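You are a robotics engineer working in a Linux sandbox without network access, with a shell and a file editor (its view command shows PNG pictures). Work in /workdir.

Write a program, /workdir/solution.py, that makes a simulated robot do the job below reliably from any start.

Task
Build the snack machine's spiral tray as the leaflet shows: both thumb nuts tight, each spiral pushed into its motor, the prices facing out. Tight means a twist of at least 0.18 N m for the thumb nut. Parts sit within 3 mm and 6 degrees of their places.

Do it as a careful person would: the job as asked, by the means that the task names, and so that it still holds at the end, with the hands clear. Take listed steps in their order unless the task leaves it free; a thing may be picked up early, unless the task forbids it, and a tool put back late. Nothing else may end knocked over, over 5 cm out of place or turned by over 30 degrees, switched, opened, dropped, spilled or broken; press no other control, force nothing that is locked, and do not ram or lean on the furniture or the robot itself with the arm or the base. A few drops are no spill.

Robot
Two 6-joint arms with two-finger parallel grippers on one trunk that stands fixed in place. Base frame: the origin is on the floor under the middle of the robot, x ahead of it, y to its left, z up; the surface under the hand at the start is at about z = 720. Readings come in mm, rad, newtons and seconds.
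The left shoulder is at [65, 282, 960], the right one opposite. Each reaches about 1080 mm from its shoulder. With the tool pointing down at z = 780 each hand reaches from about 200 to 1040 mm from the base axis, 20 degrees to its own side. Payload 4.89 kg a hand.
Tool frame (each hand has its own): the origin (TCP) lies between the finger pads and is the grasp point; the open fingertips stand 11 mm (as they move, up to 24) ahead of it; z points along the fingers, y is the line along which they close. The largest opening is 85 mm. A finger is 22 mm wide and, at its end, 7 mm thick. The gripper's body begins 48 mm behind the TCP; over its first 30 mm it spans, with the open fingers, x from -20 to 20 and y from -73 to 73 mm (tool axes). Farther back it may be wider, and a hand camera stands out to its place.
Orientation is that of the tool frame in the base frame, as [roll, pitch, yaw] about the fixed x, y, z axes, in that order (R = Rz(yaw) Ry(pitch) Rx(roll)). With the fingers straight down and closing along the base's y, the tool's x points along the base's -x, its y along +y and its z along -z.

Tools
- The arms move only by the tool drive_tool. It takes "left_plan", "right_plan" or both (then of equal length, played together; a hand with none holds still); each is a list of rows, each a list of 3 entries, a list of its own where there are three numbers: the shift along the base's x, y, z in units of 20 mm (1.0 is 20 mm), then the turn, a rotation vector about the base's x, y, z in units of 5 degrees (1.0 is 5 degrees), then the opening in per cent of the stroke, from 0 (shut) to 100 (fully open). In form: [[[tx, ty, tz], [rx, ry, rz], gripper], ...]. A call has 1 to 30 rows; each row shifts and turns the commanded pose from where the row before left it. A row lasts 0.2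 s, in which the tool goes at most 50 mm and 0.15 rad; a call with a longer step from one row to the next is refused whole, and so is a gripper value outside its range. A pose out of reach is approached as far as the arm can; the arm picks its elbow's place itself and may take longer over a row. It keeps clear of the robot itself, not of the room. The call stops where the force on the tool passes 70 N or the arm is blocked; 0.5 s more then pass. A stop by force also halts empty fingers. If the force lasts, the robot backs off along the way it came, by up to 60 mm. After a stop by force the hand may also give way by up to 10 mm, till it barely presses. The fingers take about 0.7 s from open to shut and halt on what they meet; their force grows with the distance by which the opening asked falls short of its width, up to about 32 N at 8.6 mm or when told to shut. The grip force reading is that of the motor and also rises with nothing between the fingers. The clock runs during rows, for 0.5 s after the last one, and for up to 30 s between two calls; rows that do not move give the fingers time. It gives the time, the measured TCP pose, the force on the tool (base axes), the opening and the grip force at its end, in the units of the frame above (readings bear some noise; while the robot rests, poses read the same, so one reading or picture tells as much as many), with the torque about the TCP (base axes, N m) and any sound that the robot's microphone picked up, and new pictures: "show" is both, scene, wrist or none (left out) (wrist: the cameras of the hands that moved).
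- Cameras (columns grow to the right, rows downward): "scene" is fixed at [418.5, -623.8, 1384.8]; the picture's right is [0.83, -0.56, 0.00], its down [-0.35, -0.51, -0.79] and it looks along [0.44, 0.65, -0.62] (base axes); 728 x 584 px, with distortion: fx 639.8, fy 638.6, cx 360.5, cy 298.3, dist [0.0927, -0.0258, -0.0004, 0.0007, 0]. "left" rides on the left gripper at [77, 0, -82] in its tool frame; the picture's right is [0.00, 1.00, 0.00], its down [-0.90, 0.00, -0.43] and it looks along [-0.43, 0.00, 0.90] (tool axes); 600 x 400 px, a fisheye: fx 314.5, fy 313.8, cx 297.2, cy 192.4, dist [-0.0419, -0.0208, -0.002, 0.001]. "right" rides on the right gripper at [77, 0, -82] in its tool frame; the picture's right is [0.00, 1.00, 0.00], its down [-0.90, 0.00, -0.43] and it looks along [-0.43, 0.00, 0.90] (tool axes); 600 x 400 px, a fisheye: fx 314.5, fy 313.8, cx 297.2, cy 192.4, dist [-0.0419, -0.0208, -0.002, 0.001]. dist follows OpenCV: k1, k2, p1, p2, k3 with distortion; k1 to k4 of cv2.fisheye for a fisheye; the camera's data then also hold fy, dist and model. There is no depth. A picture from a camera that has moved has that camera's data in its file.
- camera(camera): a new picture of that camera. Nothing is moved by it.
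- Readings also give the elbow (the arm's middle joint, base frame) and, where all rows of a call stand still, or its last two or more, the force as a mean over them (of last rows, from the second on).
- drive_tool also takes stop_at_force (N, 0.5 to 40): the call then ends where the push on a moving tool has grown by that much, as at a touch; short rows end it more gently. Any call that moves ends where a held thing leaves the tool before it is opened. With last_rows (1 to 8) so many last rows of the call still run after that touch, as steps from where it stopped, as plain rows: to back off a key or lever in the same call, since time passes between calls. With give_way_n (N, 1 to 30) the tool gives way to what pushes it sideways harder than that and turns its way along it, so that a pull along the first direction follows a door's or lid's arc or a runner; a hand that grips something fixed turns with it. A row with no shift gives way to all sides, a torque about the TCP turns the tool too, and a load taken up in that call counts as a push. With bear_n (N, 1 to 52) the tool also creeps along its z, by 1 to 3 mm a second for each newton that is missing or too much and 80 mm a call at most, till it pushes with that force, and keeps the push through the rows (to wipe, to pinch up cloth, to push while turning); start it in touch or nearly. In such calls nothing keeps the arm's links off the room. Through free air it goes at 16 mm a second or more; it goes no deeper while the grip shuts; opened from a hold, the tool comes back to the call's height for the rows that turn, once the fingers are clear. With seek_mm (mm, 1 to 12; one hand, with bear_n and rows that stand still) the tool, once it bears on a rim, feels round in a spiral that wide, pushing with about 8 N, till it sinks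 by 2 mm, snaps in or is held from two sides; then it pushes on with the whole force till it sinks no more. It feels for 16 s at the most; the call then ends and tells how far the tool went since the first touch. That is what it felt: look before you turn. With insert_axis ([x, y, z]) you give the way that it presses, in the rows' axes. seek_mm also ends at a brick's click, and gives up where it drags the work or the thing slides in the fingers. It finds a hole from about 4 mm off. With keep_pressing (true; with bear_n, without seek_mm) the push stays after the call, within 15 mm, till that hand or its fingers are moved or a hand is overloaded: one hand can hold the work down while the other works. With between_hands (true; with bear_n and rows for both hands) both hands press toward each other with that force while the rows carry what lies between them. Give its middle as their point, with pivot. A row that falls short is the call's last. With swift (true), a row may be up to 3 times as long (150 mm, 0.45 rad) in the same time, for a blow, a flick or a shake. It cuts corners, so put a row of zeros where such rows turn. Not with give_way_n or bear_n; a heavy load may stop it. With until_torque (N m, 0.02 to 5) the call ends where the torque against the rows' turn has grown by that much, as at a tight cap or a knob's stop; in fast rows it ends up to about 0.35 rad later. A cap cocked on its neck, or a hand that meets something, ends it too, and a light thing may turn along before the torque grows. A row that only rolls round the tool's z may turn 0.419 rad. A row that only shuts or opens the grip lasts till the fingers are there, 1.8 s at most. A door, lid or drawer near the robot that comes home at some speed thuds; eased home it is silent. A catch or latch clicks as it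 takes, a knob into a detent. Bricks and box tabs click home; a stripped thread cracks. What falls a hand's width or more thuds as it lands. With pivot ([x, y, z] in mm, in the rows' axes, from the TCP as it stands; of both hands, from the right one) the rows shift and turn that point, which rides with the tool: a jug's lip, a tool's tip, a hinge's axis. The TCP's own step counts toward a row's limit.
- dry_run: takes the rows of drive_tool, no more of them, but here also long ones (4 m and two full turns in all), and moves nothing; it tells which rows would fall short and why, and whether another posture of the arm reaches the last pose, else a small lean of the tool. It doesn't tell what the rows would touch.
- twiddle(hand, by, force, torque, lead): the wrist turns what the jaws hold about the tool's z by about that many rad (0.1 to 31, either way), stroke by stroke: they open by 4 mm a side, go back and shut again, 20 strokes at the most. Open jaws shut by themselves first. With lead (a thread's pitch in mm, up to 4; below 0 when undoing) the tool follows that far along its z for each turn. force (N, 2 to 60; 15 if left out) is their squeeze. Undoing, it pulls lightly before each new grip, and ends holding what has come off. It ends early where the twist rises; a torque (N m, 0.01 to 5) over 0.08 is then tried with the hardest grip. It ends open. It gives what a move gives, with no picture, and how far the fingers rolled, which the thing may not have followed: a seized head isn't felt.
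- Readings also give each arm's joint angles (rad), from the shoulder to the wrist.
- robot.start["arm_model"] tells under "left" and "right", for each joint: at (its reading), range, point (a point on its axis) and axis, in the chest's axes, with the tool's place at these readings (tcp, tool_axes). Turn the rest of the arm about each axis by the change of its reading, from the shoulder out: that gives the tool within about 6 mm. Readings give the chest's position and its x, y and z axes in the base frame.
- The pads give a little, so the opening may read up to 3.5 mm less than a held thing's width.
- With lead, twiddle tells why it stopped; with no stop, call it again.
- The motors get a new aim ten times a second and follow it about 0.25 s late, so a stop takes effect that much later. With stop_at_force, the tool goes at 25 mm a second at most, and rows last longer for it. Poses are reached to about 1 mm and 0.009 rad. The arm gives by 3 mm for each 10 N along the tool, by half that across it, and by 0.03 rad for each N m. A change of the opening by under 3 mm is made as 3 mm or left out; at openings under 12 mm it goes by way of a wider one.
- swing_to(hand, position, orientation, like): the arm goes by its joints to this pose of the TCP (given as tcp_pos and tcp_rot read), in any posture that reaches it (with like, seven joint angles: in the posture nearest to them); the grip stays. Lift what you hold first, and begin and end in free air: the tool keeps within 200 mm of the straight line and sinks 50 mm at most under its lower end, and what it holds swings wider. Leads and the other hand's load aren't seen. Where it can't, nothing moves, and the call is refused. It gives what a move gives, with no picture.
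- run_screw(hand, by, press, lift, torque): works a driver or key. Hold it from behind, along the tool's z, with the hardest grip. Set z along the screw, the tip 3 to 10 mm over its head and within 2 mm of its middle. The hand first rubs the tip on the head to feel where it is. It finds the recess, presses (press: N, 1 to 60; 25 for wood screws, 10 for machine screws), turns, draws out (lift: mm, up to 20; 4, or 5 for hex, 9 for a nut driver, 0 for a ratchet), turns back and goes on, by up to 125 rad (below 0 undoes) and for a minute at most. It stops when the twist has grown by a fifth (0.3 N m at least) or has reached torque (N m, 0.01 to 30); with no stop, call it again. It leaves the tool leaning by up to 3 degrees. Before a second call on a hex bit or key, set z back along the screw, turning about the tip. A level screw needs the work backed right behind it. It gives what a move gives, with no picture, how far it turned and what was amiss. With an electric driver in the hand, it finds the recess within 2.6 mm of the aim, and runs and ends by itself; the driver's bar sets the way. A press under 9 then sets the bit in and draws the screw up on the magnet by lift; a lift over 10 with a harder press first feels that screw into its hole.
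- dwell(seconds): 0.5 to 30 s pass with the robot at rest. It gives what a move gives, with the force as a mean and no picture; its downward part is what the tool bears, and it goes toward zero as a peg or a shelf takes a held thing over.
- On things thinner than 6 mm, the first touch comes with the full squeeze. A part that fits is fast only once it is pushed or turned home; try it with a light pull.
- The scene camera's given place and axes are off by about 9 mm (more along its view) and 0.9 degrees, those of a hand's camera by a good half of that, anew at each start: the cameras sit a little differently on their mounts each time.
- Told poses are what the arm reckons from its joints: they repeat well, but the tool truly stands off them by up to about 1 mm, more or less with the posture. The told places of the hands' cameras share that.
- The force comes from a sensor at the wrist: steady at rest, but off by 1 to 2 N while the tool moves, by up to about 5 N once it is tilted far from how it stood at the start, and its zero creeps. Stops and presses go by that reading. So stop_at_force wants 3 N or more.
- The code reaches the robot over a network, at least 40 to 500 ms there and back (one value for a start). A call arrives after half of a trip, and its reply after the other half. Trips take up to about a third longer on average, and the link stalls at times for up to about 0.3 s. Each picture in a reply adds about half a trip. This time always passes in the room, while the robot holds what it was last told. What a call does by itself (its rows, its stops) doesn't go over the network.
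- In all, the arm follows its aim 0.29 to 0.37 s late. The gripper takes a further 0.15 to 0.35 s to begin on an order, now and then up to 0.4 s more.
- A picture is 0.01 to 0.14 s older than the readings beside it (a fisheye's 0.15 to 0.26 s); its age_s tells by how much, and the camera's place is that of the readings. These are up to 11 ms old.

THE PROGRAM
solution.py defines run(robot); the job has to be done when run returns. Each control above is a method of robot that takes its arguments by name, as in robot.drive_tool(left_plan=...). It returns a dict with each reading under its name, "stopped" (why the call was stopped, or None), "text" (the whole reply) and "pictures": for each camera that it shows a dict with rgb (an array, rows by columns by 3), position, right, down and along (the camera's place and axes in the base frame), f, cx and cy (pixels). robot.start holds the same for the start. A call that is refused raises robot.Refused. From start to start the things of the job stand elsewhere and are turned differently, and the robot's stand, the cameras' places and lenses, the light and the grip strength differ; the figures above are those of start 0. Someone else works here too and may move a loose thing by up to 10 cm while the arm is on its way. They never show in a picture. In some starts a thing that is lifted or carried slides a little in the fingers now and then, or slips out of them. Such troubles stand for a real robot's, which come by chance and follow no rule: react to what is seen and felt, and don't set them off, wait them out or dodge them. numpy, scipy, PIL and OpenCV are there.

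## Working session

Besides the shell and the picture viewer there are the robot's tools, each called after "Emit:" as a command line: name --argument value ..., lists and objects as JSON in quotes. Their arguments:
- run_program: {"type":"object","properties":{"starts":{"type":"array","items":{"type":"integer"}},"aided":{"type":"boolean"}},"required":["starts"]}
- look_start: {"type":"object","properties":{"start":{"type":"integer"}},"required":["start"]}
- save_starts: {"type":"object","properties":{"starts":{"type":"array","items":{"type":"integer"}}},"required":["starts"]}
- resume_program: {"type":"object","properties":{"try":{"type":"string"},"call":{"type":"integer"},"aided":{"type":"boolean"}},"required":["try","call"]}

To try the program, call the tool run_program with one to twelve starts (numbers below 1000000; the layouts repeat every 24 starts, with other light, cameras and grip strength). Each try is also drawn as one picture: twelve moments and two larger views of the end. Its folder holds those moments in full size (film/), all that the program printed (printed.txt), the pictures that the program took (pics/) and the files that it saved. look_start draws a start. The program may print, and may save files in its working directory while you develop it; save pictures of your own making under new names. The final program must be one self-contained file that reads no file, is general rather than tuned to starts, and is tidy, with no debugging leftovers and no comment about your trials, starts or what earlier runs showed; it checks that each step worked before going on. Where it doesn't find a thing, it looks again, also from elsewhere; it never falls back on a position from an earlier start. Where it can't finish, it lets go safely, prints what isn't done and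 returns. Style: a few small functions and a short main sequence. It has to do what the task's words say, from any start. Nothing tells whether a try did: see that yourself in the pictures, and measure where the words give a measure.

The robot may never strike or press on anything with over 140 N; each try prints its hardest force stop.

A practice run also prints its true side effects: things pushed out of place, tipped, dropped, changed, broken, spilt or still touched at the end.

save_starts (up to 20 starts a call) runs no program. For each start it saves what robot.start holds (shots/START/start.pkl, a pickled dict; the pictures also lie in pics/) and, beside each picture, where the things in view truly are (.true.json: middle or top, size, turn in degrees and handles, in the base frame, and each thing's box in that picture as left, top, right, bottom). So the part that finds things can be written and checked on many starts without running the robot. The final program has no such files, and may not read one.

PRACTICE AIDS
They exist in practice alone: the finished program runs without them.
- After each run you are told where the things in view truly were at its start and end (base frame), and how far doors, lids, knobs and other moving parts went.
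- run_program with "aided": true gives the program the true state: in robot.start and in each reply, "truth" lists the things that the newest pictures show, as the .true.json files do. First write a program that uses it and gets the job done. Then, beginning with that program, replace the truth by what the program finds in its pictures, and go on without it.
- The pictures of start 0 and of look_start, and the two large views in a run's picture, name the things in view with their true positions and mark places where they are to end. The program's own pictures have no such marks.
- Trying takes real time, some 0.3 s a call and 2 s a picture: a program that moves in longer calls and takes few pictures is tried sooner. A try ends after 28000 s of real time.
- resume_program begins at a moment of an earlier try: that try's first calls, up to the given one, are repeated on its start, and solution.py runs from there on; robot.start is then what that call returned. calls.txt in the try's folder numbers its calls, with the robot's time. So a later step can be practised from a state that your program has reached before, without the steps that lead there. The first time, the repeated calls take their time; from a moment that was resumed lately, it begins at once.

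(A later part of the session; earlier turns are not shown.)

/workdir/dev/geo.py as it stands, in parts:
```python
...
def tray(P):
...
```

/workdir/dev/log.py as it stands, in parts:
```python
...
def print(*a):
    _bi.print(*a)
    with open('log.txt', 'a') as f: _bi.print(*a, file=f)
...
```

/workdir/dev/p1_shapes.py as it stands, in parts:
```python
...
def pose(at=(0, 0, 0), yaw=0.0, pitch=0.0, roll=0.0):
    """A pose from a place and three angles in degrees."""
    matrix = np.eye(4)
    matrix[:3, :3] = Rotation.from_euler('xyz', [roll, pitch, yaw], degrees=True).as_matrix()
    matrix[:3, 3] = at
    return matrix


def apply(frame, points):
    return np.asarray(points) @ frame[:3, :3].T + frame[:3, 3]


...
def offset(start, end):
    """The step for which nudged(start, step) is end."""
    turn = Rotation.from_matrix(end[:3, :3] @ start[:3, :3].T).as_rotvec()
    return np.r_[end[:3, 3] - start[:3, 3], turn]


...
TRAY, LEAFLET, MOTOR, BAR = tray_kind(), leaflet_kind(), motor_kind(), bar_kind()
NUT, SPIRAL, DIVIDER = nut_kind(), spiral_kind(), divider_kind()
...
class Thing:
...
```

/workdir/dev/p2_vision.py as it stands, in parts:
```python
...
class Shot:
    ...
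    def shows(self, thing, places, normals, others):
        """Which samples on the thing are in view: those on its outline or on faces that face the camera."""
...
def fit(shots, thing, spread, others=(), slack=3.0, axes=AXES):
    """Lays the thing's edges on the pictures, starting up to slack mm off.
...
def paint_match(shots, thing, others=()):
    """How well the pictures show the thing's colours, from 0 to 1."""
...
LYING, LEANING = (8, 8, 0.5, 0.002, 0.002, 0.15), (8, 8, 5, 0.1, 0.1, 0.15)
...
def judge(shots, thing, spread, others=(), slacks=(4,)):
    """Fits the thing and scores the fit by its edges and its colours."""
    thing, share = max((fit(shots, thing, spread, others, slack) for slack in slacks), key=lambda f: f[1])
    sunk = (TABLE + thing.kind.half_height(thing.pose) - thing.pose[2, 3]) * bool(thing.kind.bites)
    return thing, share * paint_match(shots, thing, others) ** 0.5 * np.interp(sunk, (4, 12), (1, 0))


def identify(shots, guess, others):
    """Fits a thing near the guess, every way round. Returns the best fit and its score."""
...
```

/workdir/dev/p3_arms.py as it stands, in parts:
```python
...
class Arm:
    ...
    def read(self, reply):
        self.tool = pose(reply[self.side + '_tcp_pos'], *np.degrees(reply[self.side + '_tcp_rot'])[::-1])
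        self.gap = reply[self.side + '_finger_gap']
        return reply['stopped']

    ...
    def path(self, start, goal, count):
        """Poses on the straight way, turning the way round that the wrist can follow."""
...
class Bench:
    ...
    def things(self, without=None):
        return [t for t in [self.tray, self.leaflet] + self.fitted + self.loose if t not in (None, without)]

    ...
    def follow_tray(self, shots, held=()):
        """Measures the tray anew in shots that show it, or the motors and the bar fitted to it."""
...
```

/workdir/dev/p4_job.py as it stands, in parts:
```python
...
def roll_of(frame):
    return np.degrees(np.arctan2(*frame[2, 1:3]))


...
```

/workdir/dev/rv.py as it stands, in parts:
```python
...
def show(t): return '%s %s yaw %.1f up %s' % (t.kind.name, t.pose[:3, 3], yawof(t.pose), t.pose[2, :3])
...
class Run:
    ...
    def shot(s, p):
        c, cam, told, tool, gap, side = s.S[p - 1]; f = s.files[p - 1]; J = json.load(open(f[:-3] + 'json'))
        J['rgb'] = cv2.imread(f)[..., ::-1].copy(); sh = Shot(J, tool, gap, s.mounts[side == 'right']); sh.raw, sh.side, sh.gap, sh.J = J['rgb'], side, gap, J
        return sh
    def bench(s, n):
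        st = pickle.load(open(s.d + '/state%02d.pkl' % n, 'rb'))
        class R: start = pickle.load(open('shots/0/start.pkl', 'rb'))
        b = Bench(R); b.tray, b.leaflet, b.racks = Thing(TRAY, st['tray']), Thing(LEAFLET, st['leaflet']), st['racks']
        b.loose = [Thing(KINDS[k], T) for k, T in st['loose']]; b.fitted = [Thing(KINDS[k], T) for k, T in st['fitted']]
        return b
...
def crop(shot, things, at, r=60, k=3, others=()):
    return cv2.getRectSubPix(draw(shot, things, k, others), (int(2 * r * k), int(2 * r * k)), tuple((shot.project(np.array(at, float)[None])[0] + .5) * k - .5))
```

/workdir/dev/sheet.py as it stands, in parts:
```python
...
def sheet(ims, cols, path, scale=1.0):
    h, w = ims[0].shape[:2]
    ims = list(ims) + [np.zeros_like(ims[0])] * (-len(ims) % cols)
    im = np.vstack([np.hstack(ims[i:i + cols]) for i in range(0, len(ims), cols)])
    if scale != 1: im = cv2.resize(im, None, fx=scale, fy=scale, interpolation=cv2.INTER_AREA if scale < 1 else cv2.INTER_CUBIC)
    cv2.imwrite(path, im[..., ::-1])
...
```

```bash
cd /workdir && cat dev/p2_vision.py
```

```text
# ---------------------------------------------------------------- seeing

# Log of red over green, of blue over green and of green, against the table top:
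# in strong light, in the shade, and the spread round the line between these two.
COLOURS = {
    'pale': ((-0.02, 0.06, 0.35), (0.01, -0.01, -0.3), (0.07, 0.07, 0.3)),
    'steel': ((-0.05, 0.13, 0.45), (-0.03, 0.07, -0.4), (0.06, 0.07, 0.45)),
    'slate': ((-0.09, 0.15, -0.25), (-0.09, 0.15, -0.35), (0.06, 0.07, 0.4)),
    'black': ((-0.03, 0.1, -0.8), (-0.03, 0.1, -1.2), (0.2, 0.2, 0.4)),
    'dark': ((-0.03, 0.1, -1.2), (0.15, -0.2, -1.7), (0.25, 0.3, 0.45)),
    'print': ((0, 0.05, -0.5), (0, 0.05, -0.7), (0.15, 0.15, 0.45)),
    'label': ((0, 0.03, 0.1), (0, 0.03, -0.6), (0.13, 0.13, 0.5)),
    'wood': ((0.26, -0.5, -0.55), (0.26, -0.5, -0.75), (0.06, 0.13, 0.55)),
    'red': ((0.45, 0, -0.75), (0.8, -0.1, -1.3), (0.2, 0.15, 0.4)),
    'blue': ((-0.24, 0.38, -0.35), (-0.55, 0.55, -0.9), (0.16, 0.13, 0.55)),
    'purple': ((0.27, 0.3, -0.3), (0.58, 0.55, -1.3), (0.14, 0.15, 0.5)),
    'orange': ((0.35, -0.25, 0.1), (0.64, -1.0, -0.95), (0.08, 0.27, 0.45)),
    'green': ((-0.4, -0.22, -0.15), (-0.75, -0.28, -0.45), (0.18, 0.14, 0.5)),
}


def likeness(shades, colour):
    light, shade, spread = np.float32(COLOURS[colour])
    away, course = (shades - light) / spread, (shade - light) / spread
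    away -= (away @ course / (course @ course)).clip(0, 1)[..., None] * course
    return np.exp(-0.5 * np.einsum('...i,...i', away, away))


def sample(image, pixels):
    pixels = np.float32(pixels)
    return cv2.remap(image, pixels[..., 0], pixels[..., 1], cv2.INTER_CUBIC, borderMode=cv2.BORDER_REPLICATE)


class Shot:
    """A picture of a hand camera. The mount is the camera's true pose in its told frame."""

    def __init__(self, picture, tool, gap, mount):
        self.told, axes = pose(picture['position']), np.array([picture[k] for k in ('right', 'down', 'along')])
        self.told[:3, :3] = Rotation.from_matrix(axes.T).as_matrix()
        self.camera, self.tool, self.fingers = self.told @ mount, tool, hand_boxes(gap)[:9] + [[-1], [1]]
        self.focal, self.centre = np.array([picture['f'], picture['fy']]), np.array([picture['cx'], picture['cy']])
        self.lens = np.r_[picture['dist'][::-1], 1]
        self.rgb = cv2.GaussianBlur(np.float32(picture['rgb']), (0, 0), 0.6)
        self.table = 0
        shades = self.shades(self.rgb[::3, ::3]).reshape(-1, 3)
        red, blue, green = shades.T
        top = (blue - red > -0.5) & (blue < -0.03) & (abs(red) < 0.25) & (green > 4.4)
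        self.table = np.median(shades[top] if top.any() else shades, axis=0)

    def shades(self, rgb):
        """Colours of this picture in the terms of COLOURS."""
        return np.log(rgb.clip(0) + 10) @ np.float32([[1, 0, 0], [-1, -1, 1], [0, 1, 0]]) - self.table

    def project(self, points):
        local = (points - self.camera[:3, 3]) @ self.camera[:3, :3]
        radius = norm(local[..., :2], axis=-1, keepdims=True) + 1e-9
        angle = np.arctan2(radius, local[..., 2:]).clip(0, 1.3)
        return local[..., :2] / radius * angle * np.polyval(self.lens, angle ** 2) * self.focal + self.centre

    def sees(self, points, things=()):
        """Which points are in the picture and hidden neither by the fingers nor by the things."""
        eye, pixels = self.camera[:3, 3], self.project(points)
        seen = ((pixels > 3) & (pixels < np.array(self.rgb.shape[1::-1]) - 4)).all(1)
        seen &= norm((pixels - self.centre) / self.focal, axis=1) < 0.93
        for frame, boxes in [(self.tool, self.fingers)] + [(t.pose, t.kind.opaque) for t in things]:
            back = inv(frame)
            seen[seen] = ~shaded(apply(back, eye), apply(back, points[seen]), boxes)
        return seen

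    def shows(self, thing, places, normals, others):
        """Which samples on the thing are in view: those on its outline or on faces that face the camera."""
        points = apply(thing.pose, places)
        faces = normals.reshape(len(points), -1, 3) @ thing.pose[:3, :3].T
        facing = (unit(self.camera[:3, 3] - points)[:, None] * faces).sum(2)
        shown = (facing.min(1) > 0.15) | ((facing.min(1) <= 0) & (facing.max(1) > 0))
        if thing.kind.holder and abs(thing.pose[2, 2]) > 0.9:
            shown &= points[:, 2] > TABLE + thing.kind.holder
        shown[shown] = self.sees(points[shown], others)
        return shown, points[shown]


def rounded(samples, eye):
    """Where the edge samples show: a rounded edge's outline shifts with the point of view."""
    rays, middle = unit(eye - samples[:, :3]), unit(samples[:, 6:9] + samples[:, 9:12])
    outline = unit(np.cross(samples[:, 3:6], rays))
    outline *= np.sign((outline * middle).sum(1, keepdims=True))
    inner = ((rays * samples[:, 6:9]).sum(1) > 0.1) & ((rays * samples[:, 9:12]).sum(1) > 0.1)
    return samples[:, :3] + samples[:, 14:] * (outline - middle) * ~inner[:, None]


def edge_marks(shot, thing, others, slack):
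    """Searches the picture across each visible edge sample of the thing.

    Returns how the samples move in the picture as the thing does, the offsets searched, the
    strength of an edge at each offset, and how far off an edge may be, all in pixels.
    """
    samples = thing.kind.edges[shot.shows(thing, thing.kind.edges[:, :3], thing.kind.edges[:, 6:12], others)[0]]
    if not len(samples):
        return None
    points = apply(thing.pose, rounded(samples, apply(inv(thing.pose), shot.camera[:3, 3])))
    pixels = shot.project(points)
    flow = np.stack([shot.project(points + 0.1 * axis) - pixels for axis in AXES], 2) * 10
    along = unit(np.einsum('nij,nj->ni', flow, samples[:, 3:6] @ thing.pose[:3, :3].T))
    left = along[:, ::-1] * [1, -1]
    scale = shot.focal[0] / norm(points - shot.camera[:3, 3], axis=1)
    pixels += left * (samples[:, 13] * scale)[:, None]
    grain = max(1, scale.mean() / 1.8)
    reach = np.ceil(2 * slack * scale.mean() / grain + 3)
    steps = grain * np.arange(-reach, reach + 0.1, 0.5)
    rows = pixels[:, None] + steps[:, None] * left[:, None]
    profile = sum(sample(shot.rgb, rows + k * along[:, None]) for k in (-1.5, 0, 1.5)) / 3
    slope = (profile[:, 2:] - profile[:, :-2]) / (profile[:, 1:-1].mean(2, keepdims=True) + 60)
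    rise = norm(slope, axis=2) * (slope.sum(2) * samples[:, 12:13] >= 0)
    before, here, after = rise[:, :-2], rise[:, 1:-1], rise[:, 2:]
    strength = ((here > before) & (here >= after)) * here ** 2 / (here ** 2 + 0.03 ** 2)
    places = steps[2:-2] + grain * (0.25 * (after - before) / (2 * here - before - after + 1e-9)).clip(-0.25, 0.25)
    push = np.einsum('ni,nij->nj', left, flow)
    motion = np.hstack([push, np.cross(points - thing.pose[:3, 3], push)])
    return motion, places, strength, np.hypot(slack * scale, 0.8 * grain)[:, None]


def fit(shots, thing, spread, others=(), slack=3.0, axes=AXES):
    """Lays the thing's edges on the pictures, starting up to slack mm off.

    The spread says how freely it may shift (mm) and turn (rad) along and about the axes.
    Returns the fitted thing and the share of its edges that the pictures bear out.
    """
    step, firmness, share = np.zeros(6), np.array(spread, float) ** -2, 0.0
    for width in slack * np.array([1, 0.5, 0.2, 0]):
        here = Thing(thing.kind, nudged(thing.pose, step, axes))
        marks = [m for shot in shots if (m := edge_marks(shot, here, others, width)) is not None]
        if sum(len(m[0]) for m in marks) < 12:
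            return thing, 0.0
        move = np.zeros(6)
        for _ in range(4):
            matrix, vector, found = np.diag(firmness), -firmness * step, []
            for motion, places, strength, tolerance in marks:
                motion = motion @ np.kron(np.eye(2), axes)
                weight = strength * np.exp(-0.5 * ((places - (motion @ move)[:, None]) / tolerance) ** 2)
                mass = weight.sum(1) + 0.2
                matrix += motion.T * (weight.sum(1) / mass) @ motion
                vector += motion.T @ ((weight * places).sum(1) / mass)
                found.append(weight.max(1))
            move = np.linalg.solve(matrix, vector)
        step, found = step + move, np.concatenate(found)
        share = found.sum() / (len(found) + 10)
    return Thing(thing.kind, nudged(thing.pose, step, axes)), share


def paint_match(shots, thing, others=()):
    """How well the pictures show the thing's colours, from 0 to 1."""
    scores, weights = [], []
    for colour, samples in thing.kind.paint:
        shown = [(shot, shot.shows(thing, samples[:, :3], samples[:, 3:], others)[1]) for shot in shots]
        shades = [shot.shades(sample(shot.rgb, shot.project(seen)[None])[0]) for shot, seen in shown if len(seen)]
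        if shades:
            scores.append(likeness(np.vstack(shades), colour).mean())
            weights.append(min(sum(map(len, shades)), 16))
    return np.exp(np.average(np.log(np.add(scores, 0.02)), weights=weights)) if scores else 0.0


CELL = 1.5
WORK_AREA = (490, 1200), (-510, 800)


class Overview:
    """The shots redrawn as plans of an area, each plan for things at one height."""

    def __init__(self, shots, area=WORK_AREA):
        self.shots = shots
        self.grid = np.stack(np.meshgrid(*[np.arange(*span, CELL) for span in area], [TABLE]), -1)[:, :, 0]

    def plan(self, height, colours):
        """Images at that height: two of edges (with their direction doubled) and one for each colour."""
        coarse, sums = self.grid[::4, ::4] + height * Z, np.zeros((3 + len(colours), *self.grid.shape[:2]), np.float32)
        for shot in self.shots:
            rays = shot.camera[:3, 3] - coarse
            seen = shot.sees(coarse.reshape(-1, 3)).reshape(coarse.shape[:2])
            weight = seen * (200 * rays[..., 2] / (rays ** 2).sum(2)) ** 2
            left, top, width, depth = 4 * np.array(cv2.boundingRect(np.uint8(weight > 0.03)))
            part = sums[:, top:top + depth, left:left + width]
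            if part.size:
                enlarge = np.array([[4, 0, -left], [0, 4, -top]], float)
                weight, pixels = (cv2.warpAffine(np.float32(image), enlarge, part.shape[:0:-1],
                                                 borderMode=cv2.BORDER_REPLICATE)
                                  for image in (weight, shot.project(coarse)))
                rgb = sample(shot.rgb, pixels)
                tone, shades = np.log(rgb.clip(0) + 60), shot.shades(rgb)
                slope = cv2.Sobel(tone, -1, 1, 0, scale=0.125) + 1j * cv2.Sobel(tone, -1, 0, 1, scale=0.125)
                edges = np.einsum('ijk,ijk->ij', slope, slope)
                edges /= abs(edges) + 0.03 ** 2
                paints = [likeness(shades, colour) for colour in colours]
                part += weight * np.stack([np.ones_like(weight), edges.real, edges.imag, *paints])
        return sums[1:] / (sums[0] + 0.02)

    def guesses(self, kind, rest, others=()):
        """Yields the likeliest things of a kind that lie in that way, clear of the others (tray first)."""
        level, edges = kind.sketch or (kind.half_height(rest), kind.edges)
        middle = kind.half_height(rest) + kind.rack * (rest is UPRIGHT)
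        height, turn = round(middle + level), rest[:3, :3].T
        edges = np.hstack([edges[:, :3] @ turn, edges[:, 3:6] @ turn])
        edges = edges[(abs(edges[:, 2] - level) < 2.1) & (abs(edges[:, 5]) < 0.1)]
        edges = edges[::len(edges) // 50 + 1]
        tops = [(colour, samples[(samples[:, 3:] @ turn)[:, 2] > 0.5, :3] @ turn) for colour, samples in kind.paint]
        tops = [(colour, top) for colour, top in tops if len(top)]
        radius = int(norm(kind.size) / 2 / CELL) + 10
        images = [np.pad(image, radius) for image in self.plan(height, [colour for colour, _ in tops])]
        stride = 1 + radius // 70
        grid, (rows, columns) = self.grid[::stride, ::stride] + middle * Z, self.grid.shape[:2]
        best, yaws = np.full(grid.shape[:2], -9.0), np.zeros(grid.shape[:2])
        for yaw in np.arange(*kind.yaws, min(9, 150 * stride / radius)):
            spin, score = np.exp(1j * np.radians(yaw)), np.zeros(best.shape, np.float32)
            across = -((edges[:, 3] + 1j * edges[:, 4]) * spin) ** 2
            terms = [(edges, across.real), (edges, across.imag)] + [(top, np.ones(len(top))) for _, top in tops]
            for image, (points, values) in zip(images, terms):
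                for spot, value in zip((points[:, 0] + 1j * points[:, 1]) * spin / CELL, values):
                    row, column = radius + round(spot.imag), radius + round(spot.real)
                    window = image[row:row + rows:stride, column:column + columns:stride]
                    score += np.float32(value / len(points)) * window
            yaws[score > best], best = yaw, np.maximum(best, score)
        while best.max() > -9:
            cell = np.unravel_index(best.argmax(), best.shape)
            guess = Thing(kind, pose(grid[cell], yaws[cell]) @ rest)
            near = (abs(apply(inv(guess.pose), grid)) < 0.25 * kind.size + 5).all(2)
            best[near] = -9
            if others and lies_on(others[0], guess):
                guess.pose[2, 3] = TABLE + FLOOR + kind.half_height(rest)
                if kind.holder and rest is UPRIGHT:
                    continue
            if not any(overlaps(guess, other) for other in others):
                yield guess


class Volume:
    """Plans of the room round a thing, one above the other, to find it however it lies."""
    VOXEL = np.array([CELL, CELL, 3])

    def __init__(self, shots, thing, reach, others):
        self.kind, middle, half = thing.kind, thing.pose[:2, 3], reach + norm(thing.kind.size) / 2
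        self.room = np.r_[middle - reach, TABLE], np.r_[middle + reach, TABLE + 100]
        view, colours = Overview(shots, np.add.outer(middle, (-half, half))), [c for c, _ in self.kind.paint]
        self.images = np.stack([view.plan(height, colours).T for height in range(0, 120, 3)], 2)
        self.origin, known = view.grid[0, 0], np.zeros(self.images.shape[:3], bool)
        for other in others[1:]:
            known[self.cells(other.points())] |= other.kind is not SPIRAL
        self.images[binary_dilation(known)] = 0

    def cells(self, points):
        index = np.rint((points - self.origin) / self.VOXEL).astype(int)
        return tuple(np.moveaxis(index.clip(0, np.array(self.images.shape[:3]) - 1), -1, 0))

    def scores(self, images, places, turns):
        """How well the upper edges and faces of the thing match the images in each of these poses."""
        def under(samples):
            return images[self.cells(places[:, None] + samples[:, :3] @ turns.transpose(0, 2, 1))]

        edges = self.kind.edges[::len(self.kind.edges) // 60 + 1]
        along = (turns[:, 0] + 1j * turns[:, 1]) @ edges[:, 3:6].T
        match = -(under(edges)[..., :2] @ [1, -1j] * along ** 2).real
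        upper = turns[:, 2] @ (edges[:, 6:9] + edges[:, 9:12]).T > -0.3
        score, painted, weight = (match * upper).sum(1) / upper.sum(1), 0, 1
        for layer, (_, samples) in enumerate(self.kind.paint, 2):
            samples = samples[::len(samples) // 24 + 1]
            upper = (turns[:, 2] @ samples[:, 3:].T + 0.3).clip(0)
            painted, weight = painted + (under(samples)[..., layer] * upper).sum(1), weight + upper.sum(1)
        sunk = TABLE - 2 + abs(turns[:, 2]) @ self.kind.size / 2 - places[:, 2]
        return score + 0.5 * painted / weight - 0.03 * sunk.clip(0)

    def climb(self):
        """Lets random poses climb up the scores, in ever sharper images. Returns them, the best first."""
        chance, size = np.random.default_rng(0), self.kind.size
        places, turns = chance.uniform(*self.room, (40000, 3)), Rotation.random(40000, chance).as_matrix()
        levers = np.sqrt(size @ size - size ** 2) / 2
        for blur, count in ((6, 4000), (3, 1500), (1.5, 500)):
            images = gaussian_filter(self.images, (*blur / self.VOXEL, 0))
            images[..., :2] *= (blur + 1) / 2
            scores = self.scores(images, places, turns)
            places, turns, scores = (values[np.argsort(-scores)[:count]] for values in (places, turns, scores))
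            for _ in range(60):
                steps = blur * chance.normal(size=(count, 6)) * chance.choice([0, 0.5, 1.5], (count, 6))
                trial = places + steps[:, :3], turns @ Rotation.from_rotvec(steps[:, 3:] / levers).as_matrix()
                trial += self.scores(images, *trial),
                better = trial[2] > scores
                places[better], turns[better], scores[better] = (values[better] for values in trial)
        return [np.block([[turns[i], places[i, :, None]], [0, 0, 0, 1]]) for i in np.argsort(-scores)]

    def guesses(self):
        """Yields the likeliest poses of the thing, each unlike those before it."""
        seen = []
        for frame in self.climb():
            points = apply(frame, corners([block(self.kind.size)]))
            if all(norm(points[:, None] - other, axis=2).min(1).max() > 8 for other in seen):
                seen.append(points)
                yield Thing(self.kind, frame)


# How freely a fit may shift and turn a thing.
LYING, LEANING = (8, 8, 0.5, 0.002, 0.002, 0.15), (8, 8, 5, 0.1, 0.1, 0.15)
SURE, LIKELY, DOUBTFUL = 0.57, 0.45, 0.33    # scores of a fit
MARGIN = 1.12    # by which a fit that is free to lean has to be better than one that is not


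def best_shots(shots, thing, others, count=5):
    """The shots that show the most of the thing, and largest."""
    def worth(shot):
        edges = thing.kind.edges[::3]
        points = shot.shows(thing, edges[:, :3], edges[:, 6:12], others)[1]
        return (norm(points - shot.camera[:3, 3], axis=1) ** -3).sum()
    return sorted(shots, key=worth)[-count:]


def judge(shots, thing, spread, others=(), slacks=(4,)):
    """Fits the thing and scores the fit by its edges and its colours."""
    thing, share = max((fit(shots, thing, spread, others, slack) for slack in slacks), key=lambda f: f[1])
    sunk = (TABLE + thing.kind.half_height(thing.pose) - thing.pose[2, 3]) * bool(thing.kind.bites)
    return thing, share * paint_match(shots, thing, others) ** 0.5 * np.interp(sunk, (4, 12), (1, 0))


def identify(shots, guess, others):
    """Fits a thing near the guess, every way round. Returns the best fit and its score."""
    kind, shots = guess.kind, best_shots(shots, guess, others)
    spread = LEANING if kind is SPIRAL else LYING
    usual = 0.9 if kind is SPIRAL and guess.pose[2, 2] > 0.9 else -0.9

    def merit(found):
        return found[1] * (1 if found[0].pose[2, 2] > usual else 0.8)

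    fits = [judge(shots, Thing(kind, guess.pose @ look), spread, others) for look in kind.looks]
    best = max(fits + [judge(shots, guess, spread, others, [1.5])], key=merit)
    fits = [judge(shots, Thing(kind, best[0].pose @ slip), spread, others) for slip in kind.slips]
    thing, score = max([best] + fits, key=merit)
    leaning, better = judge(shots, thing, LEANING, others)
    return (leaning, better) if better > MARGIN * score else (thing, score)


def lies_on(tray, thing):
    return (abs(apply(inv(tray.pose), thing.pose[:3, 3])[:2]) < TRAY.size[:2] / 2).all()


def overlaps(thing, other):
    core = (thing.kind.size / 2 - 3.5).clip(0)
    inner = apply(inv(other.pose) @ thing.pose, thing.kind.skin[::7].clip(-core, core))
    inside = ((inner >= other.kind.boxes[:, :1]) & (inner <= other.kind.boxes[:, 1:])).all(2).any(0)
    return other.kind is not TRAY and inside.mean() > 0.1


def search(shots, thing, reach, others):
    """Looks for the thing in every pose within reach of where it was. Returns the best fit and its score."""
    fits = [(thing, 0.0)]
    for guess in islice(Volume(shots, thing, reach, others).guesses(), 25):
        guess = judge(best_shots(shots, guess, others), guess, LEANING, others)[0]
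        fits.append(identify(shots, guess, others))
    return max(fits, key=lambda f: f[1] * (not any(overlaps(f[0], other) for other in others)))


def among(thing, things, within=6):
    return any(t.kind is thing.kind and norm(offset(t.pose, thing.pose)[:3]) < within for t in things)


def detect(overview, kind, count, others, expected, refuted=()):
    """Up to that many things of a kind, the surest first. Looks first where they are expected."""
    found, taken = [], list(others)
    guesses = [islice(overview.guesses(kind, rest, taken), 3 * count + 6) for rest in kind.rests]
    for guess in chain([t for t in expected if t.kind is kind], *guesses) if count else ():
        thing, score = identify(overview.shots, guess, others)
        score += -0.1 if among(thing, refuted) else 0.1 * among(thing, expected)
        found.append((thing, score))
        if score > SURE and not any(overlaps(thing, other) for other in taken):
            taken.append(thing)
        if len(taken) == len(others) + count:
            break
    kept = []
    for thing, score in sorted(found, key=lambda f: -f[1] - 0.1 * abs(f[0].pose[2, 2])):
        if score > DOUBTFUL and not any(overlaps(thing, other) for other in kept + others):
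            kept.append(thing)
    return kept[:count]


def find_tray(shots):
    """The tray as the first shot that shows it well has it, or None."""
    for shot in sorted(shots, key=lambda shot: -likeness(shot.shades(shot.rgb), 'slate').sum()):
        for guess in islice(Overview([shot]).guesses(TRAY, UPRIGHT), 3):
            tray, score = judge([shot], guess, (10, 10, 10, 0.01, 0.01, 0.05), slacks=[8])
            if score > DOUBTFUL:
                return tray
    return None


def find_racks(overview, tray):
    """Points that fill the room of the wooden racks."""
    wood = np.uint8(overview.plan(8, ['wood'])[2] > 0.3)
    wood = cv2.morphologyEx(wood, cv2.MORPH_OPEN, np.ones((3, 3), np.uint8))
    points = overview.grid[::2, ::2][wood[::2, ::2] > 0]
    points = points[(abs(apply(inv(tray.pose), points))[:, :2] > TRAY.size[:2] / 2).any(1)]
    return np.vstack([points + 6 * Z, points + 16 * Z])


def calibrate(shots, tray):
    """The camera's mount from several shots of the tray, and the tray's pose."""
    points, guess = TRAY.edges[::5, :3], np.zeros(9)

    def split(values):
        return nudged(UPRIGHT, values[:6] * [1, 1, 1, 0.005, 0.005, 0.005]), nudged(
            tray.pose, np.r_[values[6:8], TABLE - tray.pose[2, 3], 0, 0, 0.005 * values[8]])

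    def misses(values):
        mount, frame = split(values)
        for shot in shots:
            shot.camera = shot.told @ mount
        return np.concatenate([(shot.project(apply(frame, seen)) - pixels).ravel()
                               for shot, seen, pixels in sights] + [0.1 * values[:6]])

    for slack, lean in ((9, 0.001), (4, 0.002), (2, 0.01)):
        sights = []
        for shot in shots:
            seen, share = fit([shot], Thing(TRAY, split(guess)[1]), (10, 10, 10, lean, lean, 0.03), slack=slack)
            shown = points[shot.sees(apply(seen.pose, points))]
            sights.append((shot, shown, shot.project(apply(seen.pose, shown))))
        guess = least_squares(misses, guess, loss='cauchy').x
        residual = misses(guess)
    return *split(guess), np.median(abs(residual))
```

```bash
cd /workdir && cat > /tmp/v.py <<'E'
exec(open('dev/rv.py').read())
r = Run('030_start113'); b = r.bench(17)
sp = [t for t in b.fitted if t.kind is SPIRAL]
s2 = sp[1]; print(show(s2), (inv(b.tray.pose) @ s2.pose)[:3,3])
for p in range(97, 178):
    s = r.shot(p)
    e = SPIRAL.edges
    vis = s.shows(s2, e[:, :3], e[:, 6:12], b.things(s2))[0].mean()
    if vis < 0.25: continue
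    out = []
    for t in sp[:3]:
        fs = [fit([s], Thing(SPIRAL, t.pose @ pose(x * X)), (3, 1, .3, .001, .001, .01), b.things(t), 1.5) for x in (0, -2, -4, -6)]
        f = max(fs, key=lambda f: f[1]); out.append('%.2f %s' % (f[1], (inv(t.pose) @ f[0].pose)[:3, 3]))
    print(p, s.side, '%.2f' % vis, ' | '.join(out))
E
python /tmp/v.py
```

```text
spiral [764.16 218.15 751.33] yaw 0.7 up [-0.01 -0.07  1.  ] [ 0.78 37.84 31.32]
97 left 0.47 0.64 [-1.03 -0.07 -0.01] | 0.29 [-0.79 -0.8  -0.06] | 0.21 [ 0.57 -0.13  0.03]
98 left 0.40 0.67 [-0.63 -0.1   0.2 ] | 0.48 [-5.51 -0.17 -0.6 ] | 0.25 [ 0.73 -1.11 -0.13]
99 left 0.49 0.62 [-1.04  0.01 -0.1 ] | 0.64 [-0.63 -0.02 -0.33] | 0.20 [ 0.93 -0.6   0.15]
100 left 0.47 0.67 [-0.86 -0.78  0.15] | 0.62 [-0.96 -0.43  0.25] | 0.22 [ 0.96 -0.33  0.1 ]
104 left 0.46 0.65 [-1.21 -0.24  0.04] | 0.62 [-0.64  0.23  0.07] | 0.41 [-4.18  0.2   0.12]
106 left 0.44 0.65 [-1.09  0.07  0.06] | 0.64 [-1.76  0.56 -0.13] | 0.65 [-0.8  -0.26 -0.16]
107 left 0.33 0.68 [-1.18 -0.24 -0.01] | 0.68 [-2.16  0.32  0.08] | 0.67 [-0.74 -0.44 -0.  ]
111 left 0.28 0.63 [-1.19 -0.2  -0.05] | 0.68 [-1.98 -0.01 -0.01] | 0.60 [-0.73 -0.54  0.26]
113 left 0.36 0.62 [-1.14 -0.04 -0.01] | 0.61 [-2.94 -0.08 -0.12] | 0.64 [-0.99 -0.29  0.02]
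114 left 0.29 0.64 [-1.28 -0.17 -0.04] | 0.65 [-3.08  0.03  0.12] | 0.67 [-0.87 -0.07  0.2 ]
116 left 0.30 0.66 [-1.37  0.2   0.03] | 0.63 [-4.12  0.38  0.07] | 0.60 [-0.95  0.01  0.08]
118 left 0.36 0.64 [-0.96 -0.14 -0.03] | 0.61 [-4.85  0.39 -0.04] | 0.64 [-0.81  0.35  0.19]
119 left 0.30 0.65 [-1.    0.16  0.02] | 0.66 [-5.05  0.48  0.13] | 0.66 [-0.94 -0.73  0.3 ]
121 left 0.30 0.64 [-1.28  0.1   0.02] | 0.65 [-5.09  0.65 -0.02] | 0.58 [-1.02 -0.49  0.26]
123 left 0.36 0.63 [-0.86 -0.02 -0.02] | 0.59 [-4.41  0.9  -0.13] | 0.65 [-0.54 -0.06  0.03]
124 left 0.30 0.60 [-1.33  0.64  0.08] | 0.64 [-5.16  0.8   0.23] | 0.63 [-1.15 -0.19  0.29]
128 left 0.33 0.67 [-0.79  0.45  0.08] | 0.65 [-4.64  0.46  0.07] | 0.67 [-0.51 -0.65  0.07]
130 left 0.47 0.62 [-1.05 -0.33 -0.01] | 0.61 [-4.72  0.5  -0.27] | 0.61 [-0.86 -0.54  0.15]
131 left 0.41 0.65 [-0.75 -0.5   0.11] | 0.62 [-4.36  0.27  0.07] | 0.65 [-1.44  0.23  0.06]
135 left 0.34 0.65 [-0.94 -0.22  0.24] | 0.66 [-4.9   0.94 -0.01] | 0.64 [-0.67 -0.04  0.08]
137 left 0.39 0.65 [-1.24 -0.79  0.05] | 0.57 [-4.91 -0.   -0.2 ] | 0.64 [-0.71 -0.    0.17]
138 left 0.48 0.62 [-0.72  0.21  0.09] | 0.68 [-4.43  1.04 -0.1 ] | 0.67 [-0.8   0.12  0.02]
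142 left 0.43 0.65 [-1.31 -0.14  0.06] | 0.65 [-4.95  0.22 -0.05] | 0.67 [-1.14  0.34  0.15]
143 left 0.34 0.62 [-1.23  0.08  0.02] | 0.64 [-4.92  0.5   0.03] | 0.58 [-0.97  0.07  0.03]
144 left 0.33 0.62 [-1.44  0.32  0.17] | 0.66 [-5.17  0.51 -0.01] | 0.69 [-1.11 -0.3   0.04]
145 left 0.43 0.63 [-0.95  0.2  -0.16] | 0.64 [-4.55  1.12 -0.07] | 0.67 [-0.77  0.46  0.08]
156 right 0.44 0.64 [ 0.05 -0.85 -0.01] | 0.51 [-3.72  0.1  -0.04] | 0.53 [-0.46 -0.51  0.04]
159 right 0.28 0.64 [-0.11 -0.53  0.05] | 0.65 [-4.13  0.33  0.02] | 0.62 [ 0.42 -0.59  0.1 ]
165 right 0.33 0.00 [-0.  0.  0.] | 0.57 [-3.63  0.82 -0.23] | 0.62 [ 0.08 -0.02  0.37]
172 right 0.40 0.65 [-0.44  0.04  0.06] | 0.64 [-4.38  0.53  0.1 ] | 0.57 [-0.5  -0.36  0.12]
174 right 0.45 0.64 [-0.38 -0.32  0.11] | 0.61 [-3.97  0.03 -0.05] | 0.62 [-0.3  -0.87  0.25]
175 right 0.48 0.00 [-0.  0.  0.] | 0.59 [-3.72  1.27 -0.15] | 0.62 [-0.12 -0.12  0.24]
176 right 0.47 0.64 [-0.07  0.45  0.03] | 0.66 [-4.12  0.89  0.11] | 0.64 [-0.26  0.13  0.4 ]
177 right 0.34 0.65 [-0.36 -0.67  0.02] | 0.67 [-4.37  0.02  0.21] | 0.62 [-0.52 -0.49  0.37]
```

```bash
cd /workdir && cat > /tmp/v.py <<'E'
exec(open('dev/rv.py').read())
for d in sorted(glob.glob('runs/029_start*') + glob.glob('runs/030_start*')):
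    if not os.path.exists(d + '/state17.pkl') or not os.path.exists(d + '/shots.pkl'): print(d, 'none'); continue
    r = Run(d); b = r.bench(17); n = len(r.S)
    shots = [r.shot(p) for p in range(n - 3, n + 1)]
    b.follow_tray(shots)
    out = []
    for t in [t for t in b.fitted if t.kind is SPIRAL]:
        fs = [judge(shots, Thing(SPIRAL, t.pose @ pose(x * X)), (8, 8, 5, .1, .1, .15), b.things(t), (1.5,)) for x in (0, -3, -6)]
        f = max(fs, key=lambda f: f[1]); L0, L = inv(b.tray.pose) @ t.pose, inv(b.tray.pose) @ f[0].pose
        out.append('%.2f x%5.1f>%5.1f z%.1f r%3.0f>%3.0f' % (f[1], L0[0, 3], L[0, 3], L[2, 3], roll_of(L0), roll_of(L)))
    print(d[5:].ljust(13), ' | '.join(out))
E
python /tmp/v.py
```

```text
runs/029_start52 none
029_start57   0.46 x  0.6>  0.7 z31.1 r -2> -1 | 0.54 x  0.5>  0.2 z30.8 r -1> -3 | 0.52 x  0.5>  0.5 z31.1 r  0> -4 | 0.49 x  0.8>  1.2 z30.5 r  3>  2
029_start67   0.49 x  0.4>  0.4 z31.6 r  0> -3 | 0.54 x  1.0>  1.0 z31.2 r -0> -1 | 0.57 x  0.2>  0.4 z31.4 r -3> -4 | 0.55 x  1.0>  1.1 z30.9 r  2>  2
029_start70   0.59 x  0.9>  0.3 z30.3 r  2> -3 | 0.59 x  1.3>  1.2 z31.2 r  4> -1 | 0.58 x  0.5>  0.4 z31.3 r -6> -4 | 0.57 x  1.5>  1.3 z31.4 r-10>-12
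029_start71   0.54 x  0.0> -0.2 z30.8 r -2> -1 | 0.52 x  0.1> -0.1 z31.1 r -1>  1 | 0.53 x  0.5>  0.1 z31.4 r  4>  4 | 0.53 x  0.5>  0.2 z31.5 r -3>  3
029_start76   0.53 x  0.2>  0.1 z31.0 r -1>  1 | 0.55 x  0.2> -0.2 z31.1 r  4>  5 | 0.52 x -0.1> -0.4 z31.2 r -4>  0 | 0.53 x -0.0> -0.1 z31.2 r-12> -5
029_start81   0.52 x -0.2> -1.0 z30.4 r  3> -1 | 0.56 x  0.2> -0.1 z30.7 r -0>  0 | 0.56 x  0.1> -0.2 z31.0 r  1> -3 | 0.56 x  1.0>  0.4 z30.8 r  4>  0
029_start85   0.60 x  0.2> -0.5 z31.2 r -4> -5 | 0.60 x  0.2>  0.1 z30.9 r -2> -3 | 0.61 x  0.1>  0.1 z30.7 r -1> -2 | 0.54 x  0.3>  0.4 z30.2 r -9> -5
029_start90   0.50 x  0.3>  0.3 z31.0 r  0>  1 | 0.49 x  0.5> -0.3 z31.4 r  5> -5 | 0.49 x  0.9> -0.2 z31.4 r  5> -5 | 0.54 x  0.2>  0.2 z31.4 r  3> -1
029_start92   0.62 x  0.2> -0.0 z30.6 r  0>  2 | 0.62 x  0.1> -0.3 z30.9 r  0>  1 | 0.58 x -0.0> -0.3 z31.0 r -2>  3 | 0.57 x -0.0> -0.5 z31.1 r -1>  1
030_start101  0.62 x  0.3>  0.1 z30.5 r -3> -1 | 0.60 x  1.7>  0.6 z30.9 r  5> -8 | 0.58 x  0.5>  0.5 z30.5 r  1>  1 | 0.62 x  0.7>  0.6 z30.6 r -2> -3
030_start103  0.61 x  1.1>  0.6 z31.3 r -5> -9 | 0.60 x  0.3>  0.1 z31.0 r -3> -0 | 0.61 x  0.6>  0.4 z31.2 r -4> -4 | 0.60 x  0.0> -0.2 z31.0 r  1>  0
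030_start104  0.57 x  0.4>  0.2 z30.8 r -5> -1 | 0.58 x  1.2>  0.9 z31.3 r -3> -4 | 0.59 x  1.0>  0.8 z31.4 r -2> -4 | 0.59 x  1.0>  0.8 z31.4 r -4> -5
030_start107  0.55 x  0.4>  0.2 z30.8 r -1> -2 | 0.56 x  0.0> -0.3 z31.0 r -3>  0 | 0.54 x  0.2> -0.0 z31.3 r -0>  2 | 0.53 x  1.1>  0.9 z31.5 r -6> -7
030_start110  0.61 x  0.1> -0.7 z30.4 r -3> -7 | 0.59 x  0.2> -0.3 z30.9 r -0> -0 | 0.58 x -0.1> -0.3 z31.2 r -1>  2 | 0.58 x  0.2>  0.0 z30.9 r  1>  3
030_start112  0.58 x -0.1> -0.4 z31.4 r  2>  5 | 0.56 x  0.0> -0.5 z31.3 r -5> -7 | 0.58 x  0.0> -0.4 z31.1 r -3> -5 | 0.60 x -0.8> -0.9 z31.5 r -3> -2
030_start113  0.63 x  0.7>  0.3 z31.1 r -1>  0 | 0.59 x  0.8> -3.2 z31.2 r -4> -6 | 0.59 x  0.4>  0.2 z30.9 r  0>  0 | 0.59 x  0.6>  0.3 z31.2 r  2>  2
030_start118  0.56 x  0.4>  0.4 z30.8 r -1>  2 | 0.55 x  0.3>  0.1 z30.7 r  1> -3 | 0.54 x  0.2>  0.1 z30.8 r -3> -2 | 0.56 x  0.2>  0.2 z30.2 r -6> -4
030_start96   0.60 x -0.1> -0.5 z30.6 r -1> -2 | 0.57 x  0.2>  0.1 z30.7 r -4> -5 | 0.56 x -0.1> -0.5 z31.0 r -2> -6 | 0.60 x  0.4>  0.3 z30.4 r -4> -1
030_start97   0.55 x  0.9>  1.3 z30.7 r -4>  0 | 0.56 x  1.4>  1.3 z31.0 r  6>  4 | 0.52 x  1.2>  1.4 z31.1 r -2>  3 | 0.53 x  0.6>  0.6 z30.8 r -0> -2
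runs/030_start98 none
030_start99   0.63 x  0.1> -0.5 z30.6 r -1> -4 | 0.60 x  0.0> -0.5 z30.8 r -3> -7 | 0.60 x  0.0> -0.0 z30.7 r -5> -2 | 0.63 x -0.1>  0.0 z31.1 r -1>  2
```

```bash
cd /workdir && cat dev/sub.py && cat > /tmp/v.py <<'E'
exec(open('dev/rv.py').read())
for d in sorted(glob.glob('runs/029_start*') + glob.glob('runs/030_start*')):
    if not os.path.exists(d + '/state17.pkl') or not os.path.exists(d + '/shots.pkl'): print(d, 'none'); continue
    r = Run(d); b = r.bench(17); n = len(r.S)
    shots = [r.shot(p) for p in range(n - 3, n + 1)]
    b.follow_tray(shots)
    out = []; t0 = time.time()
    for t in [t for t in b.fitted if t.kind not in (MOTOR, BAR, NUT)]:
        f = identify(shots, t, b.things(t)); o = offset(t.pose, f[0].pose)
        out.append('%s %.2f %.1f %2.0f' % (t.kind.name[:1], f[1], norm(o[:3]), np.degrees(norm(o[3:]))))
    print(d[5:].ljust(13), '|'.join(out), '%.0fs' % (time.time() - t0))
E
python /tmp/v.py
```

```text
p1,p2,p3,p4='dev/p1_shapes.py','dev/p2_vision.py','dev/p3_arms.py','dev/p4_job.py'
def sub(f,a,b,n=1):
    s=open(f).read(); assert s.count(a)>=1,(f,a); open(f,'w').write(s.replace(a,b,n))
runs/029_start52 none
029_start57   s 0.46 0.3  1|s 0.53 0.9  2|s 0.53 0.6  3|s 0.49 0.7  2|d 0.76 1.0  0|d 0.73 0.7  0|d 0.69 0.5  0|g 0.61 0.8  1|o 0.72 0.5  1|p 0.56 0.7  0 5s
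029_start67   s 0.50 0.7  4|s 0.54 0.5  1|s 0.57 0.6  1|s 0.56 0.2  1|d 0.75 2.4  0|d 0.76 0.8  0|d 0.74 1.2  0|g 0.63 0.5  0|o 0.75 0.8  0|p 0.52 0.4  0 5s
029_start70   s 0.58 1.3  7|s 0.59 0.9  5|s 0.58 0.8  2|s 0.57 0.3  2|d 0.78 0.5  0|d 0.74 0.4  0|d 0.73 0.8  0|b 0.59 0.4  0|p 0.63 0.5  0|o 0.48 0.6  0 5s
029_start71   s 0.54 0.3  1|s 0.52 0.6  3|s 0.54 1.6  1|s 0.53 1.1  5|d 0.74 0.4  0|d 0.71 0.2  0|d 0.70 0.5  0|b 0.64 0.8  0|p 0.52 0.8  0|o 0.48 0.6  0 6s
029_start76   s 0.53 1.0  3|s 0.55 0.8  1|s 0.52 0.8  5|s 0.52 0.7  8|d 0.75 0.8  0|d 0.70 0.7  0|d 0.65 0.8  0|b 0.59 0.7  0|p 0.53 0.9  0|o 0.48 0.7  0 5s
029_start81   s 0.51 0.8  3|s 0.56 0.5  1|s 0.56 0.9  4|s 0.55 0.9  4|d 0.76 0.6  0|d 0.74 0.4  0|d 0.72 0.5  0|g 0.64 0.6  0|o 0.72 0.4  0|p 0.54 0.8  0 5s
029_start85   s 0.60 1.1  1|s 0.60 0.8  2|s 0.61 0.8  1|s 0.54 0.4  5|d 0.79 0.9  0|d 0.80 0.5  0|d 0.78 0.5  0|b 0.60 0.4  1|p 0.64 0.4  0|o 0.48 0.4  0 5s
029_start90   s 0.64 13.4 160|s 0.49 1.5 10|s 0.50 1.4 10|s 0.54 0.6  6|d 0.69 0.3  0|d 0.68 0.6  0|d 0.70 0.6  0|g 0.36 1.8  1|o 0.66 0.6  0|p 0.58 0.9  0 5s
029_start92   s 0.62 0.5  1|s 0.62 0.5  2|s 0.58 0.7  4|s 0.57 0.9  2|d 0.81 0.6  0|d 0.74 0.9  0|d 0.75 1.1  0|b 0.68 1.0  1|p 0.63 1.2  0|o 0.55 0.8  0 5s
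030_start101  s 0.62 0.7  2|s 0.60 1.5 13|s 0.58 0.6  1|s 0.62 0.4  2|d 0.73 0.5  0|d 0.75 0.9  0|d 0.76 0.9  0|b 0.61 0.7  0|p 0.62 0.9  0|o 0.56 0.6  0 4s
030_start103  s 0.61 0.7  4|s 0.60 0.8  2|s 0.61 0.8  0|s 0.60 1.0  1|d 0.79 0.5  0|d 0.78 0.4  0|d 0.77 0.5  0|b 0.67 0.4  0|p 0.62 0.5  0|o 0.50 0.6  1 5s
030_start104  s 0.56 0.4  3|s 0.58 0.9  2|s 0.59 0.5  2|s 0.58 0.6  1|d 0.79 0.6  0|d 0.76 0.8  0|d 0.78 0.7  0|b 0.65 0.4  1|p 0.63 0.8  0|o 0.49 0.5  0 5s
030_start107  s 0.55 0.9  1|s 0.56 0.5  3|s 0.54 1.2  2|s 0.53 0.4  2|d 0.72 0.6  0|d 0.68 0.7  0|d 0.69 0.8  0|b 0.58 0.5  0|p 0.53 0.7  0|o 0.47 0.4  0 5s
030_start110  s 0.60 1.0  4|s 0.59 1.1  0|s 0.58 1.2  1|s 0.58 0.6  2|d 0.77 1.0  0|d 0.77 0.7  0|d 0.76 0.9  0|b 0.65 0.8  0|p 0.62 0.9  0|o 0.49 1.0  0 5s
030_start112  s 0.58 1.1  3|s 0.56 1.0  1|s 0.58 1.0  1|s 0.60 0.5  2|d 0.80 0.8  0|d 0.80 0.8  0|d 0.77 0.5  0|b 0.62 1.0  0|p 0.64 0.8  0|o 0.52 0.6  0 5s
030_start113  s 0.63 0.5  4|s 0.57 4.2  5|s 0.59 0.6  2|s 0.59 0.9  0|d 0.82 0.5  0|d 0.78 0.7  0|d 0.74 0.7  0|b 0.53 0.4  1|p 0.62 0.3  0|o 0.49 0.4  1 5s
030_start118  s 0.55 0.4  3|s 0.55 1.1  4|s 0.54 0.6  1|s 0.56 1.0  2|d 0.73 0.6  0|d 0.75 0.9  0|d 0.72 0.8  0|b 0.55 1.2  3|p 0.61 0.7  0|o 0.46 0.5  0 5s
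030_start96   s 0.59 0.5  1|s 0.57 0.3  1|s 0.55 0.4  0|s 0.59 0.6  2|d 0.79 0.5  0|d 0.77 0.4  0|d 0.78 0.4  0|b 0.63 0.5  1|p 0.62 0.8  0|o 0.48 0.6  0 5s
030_start97   s 0.56 0.9  5|s 0.56 0.9  2|s 0.52 0.5  4|s 0.53 0.3  2|d 0.75 0.8  0|d 0.73 0.6  0|d 0.69 0.1  0|b 0.57 0.5  1|p 0.55 0.5  0|o 0.41 0.7  0 5s
runs/030_start98 none
030_start99   s 0.62 0.7  1|s 0.60 1.0  4|s 0.60 0.3  3|s 0.63 0.4  4|d 0.79 0.6  0|d 0.73 0.4  0|d 0.72 0.7  0|b 0.60 0.7  1|p 0.65 0.7  0|o 0.58 0.6  0 5s
```

```bash
cd /workdir && diff -rq dev dev_bak_030; cat > /tmp/v.py <<'E'
exec(open('dev/rv.py').read())
r = Run('029_start90'); b = r.bench(17); n = len(r.S)
shots = [r.shot(p) for p in range(n - 3, n + 1)]
b.follow_tray(shots)
t = [t for t in b.fitted if t.kind is SPIRAL][0]
f = identify(shots, t, b.things(t)); print(f[1], (inv(b.tray.pose) @ f[0].pose)[:3, 3], roll_of(f[0].pose))
for th in (t, f[0]): print(fit(shots, th, LEANING, b.things(t), 1.5)[1], paint_match(shots, th, b.things(t)))
at = apply(t.pose, 50 * X)
sheet([crop(s, [th], at, r=70, k=3, others=b.things(t)) for th in (t, f[0]) for s in shots], 4, '/tmp/s.png')
E
python /tmp/v.py
```

```text
0.6363942867406446 [  13.68 -113.3    31.27] -160.0042506284951
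0.5933968300615592 0.7129111246634718
0.6407634198599521 1.0006017685161022
```

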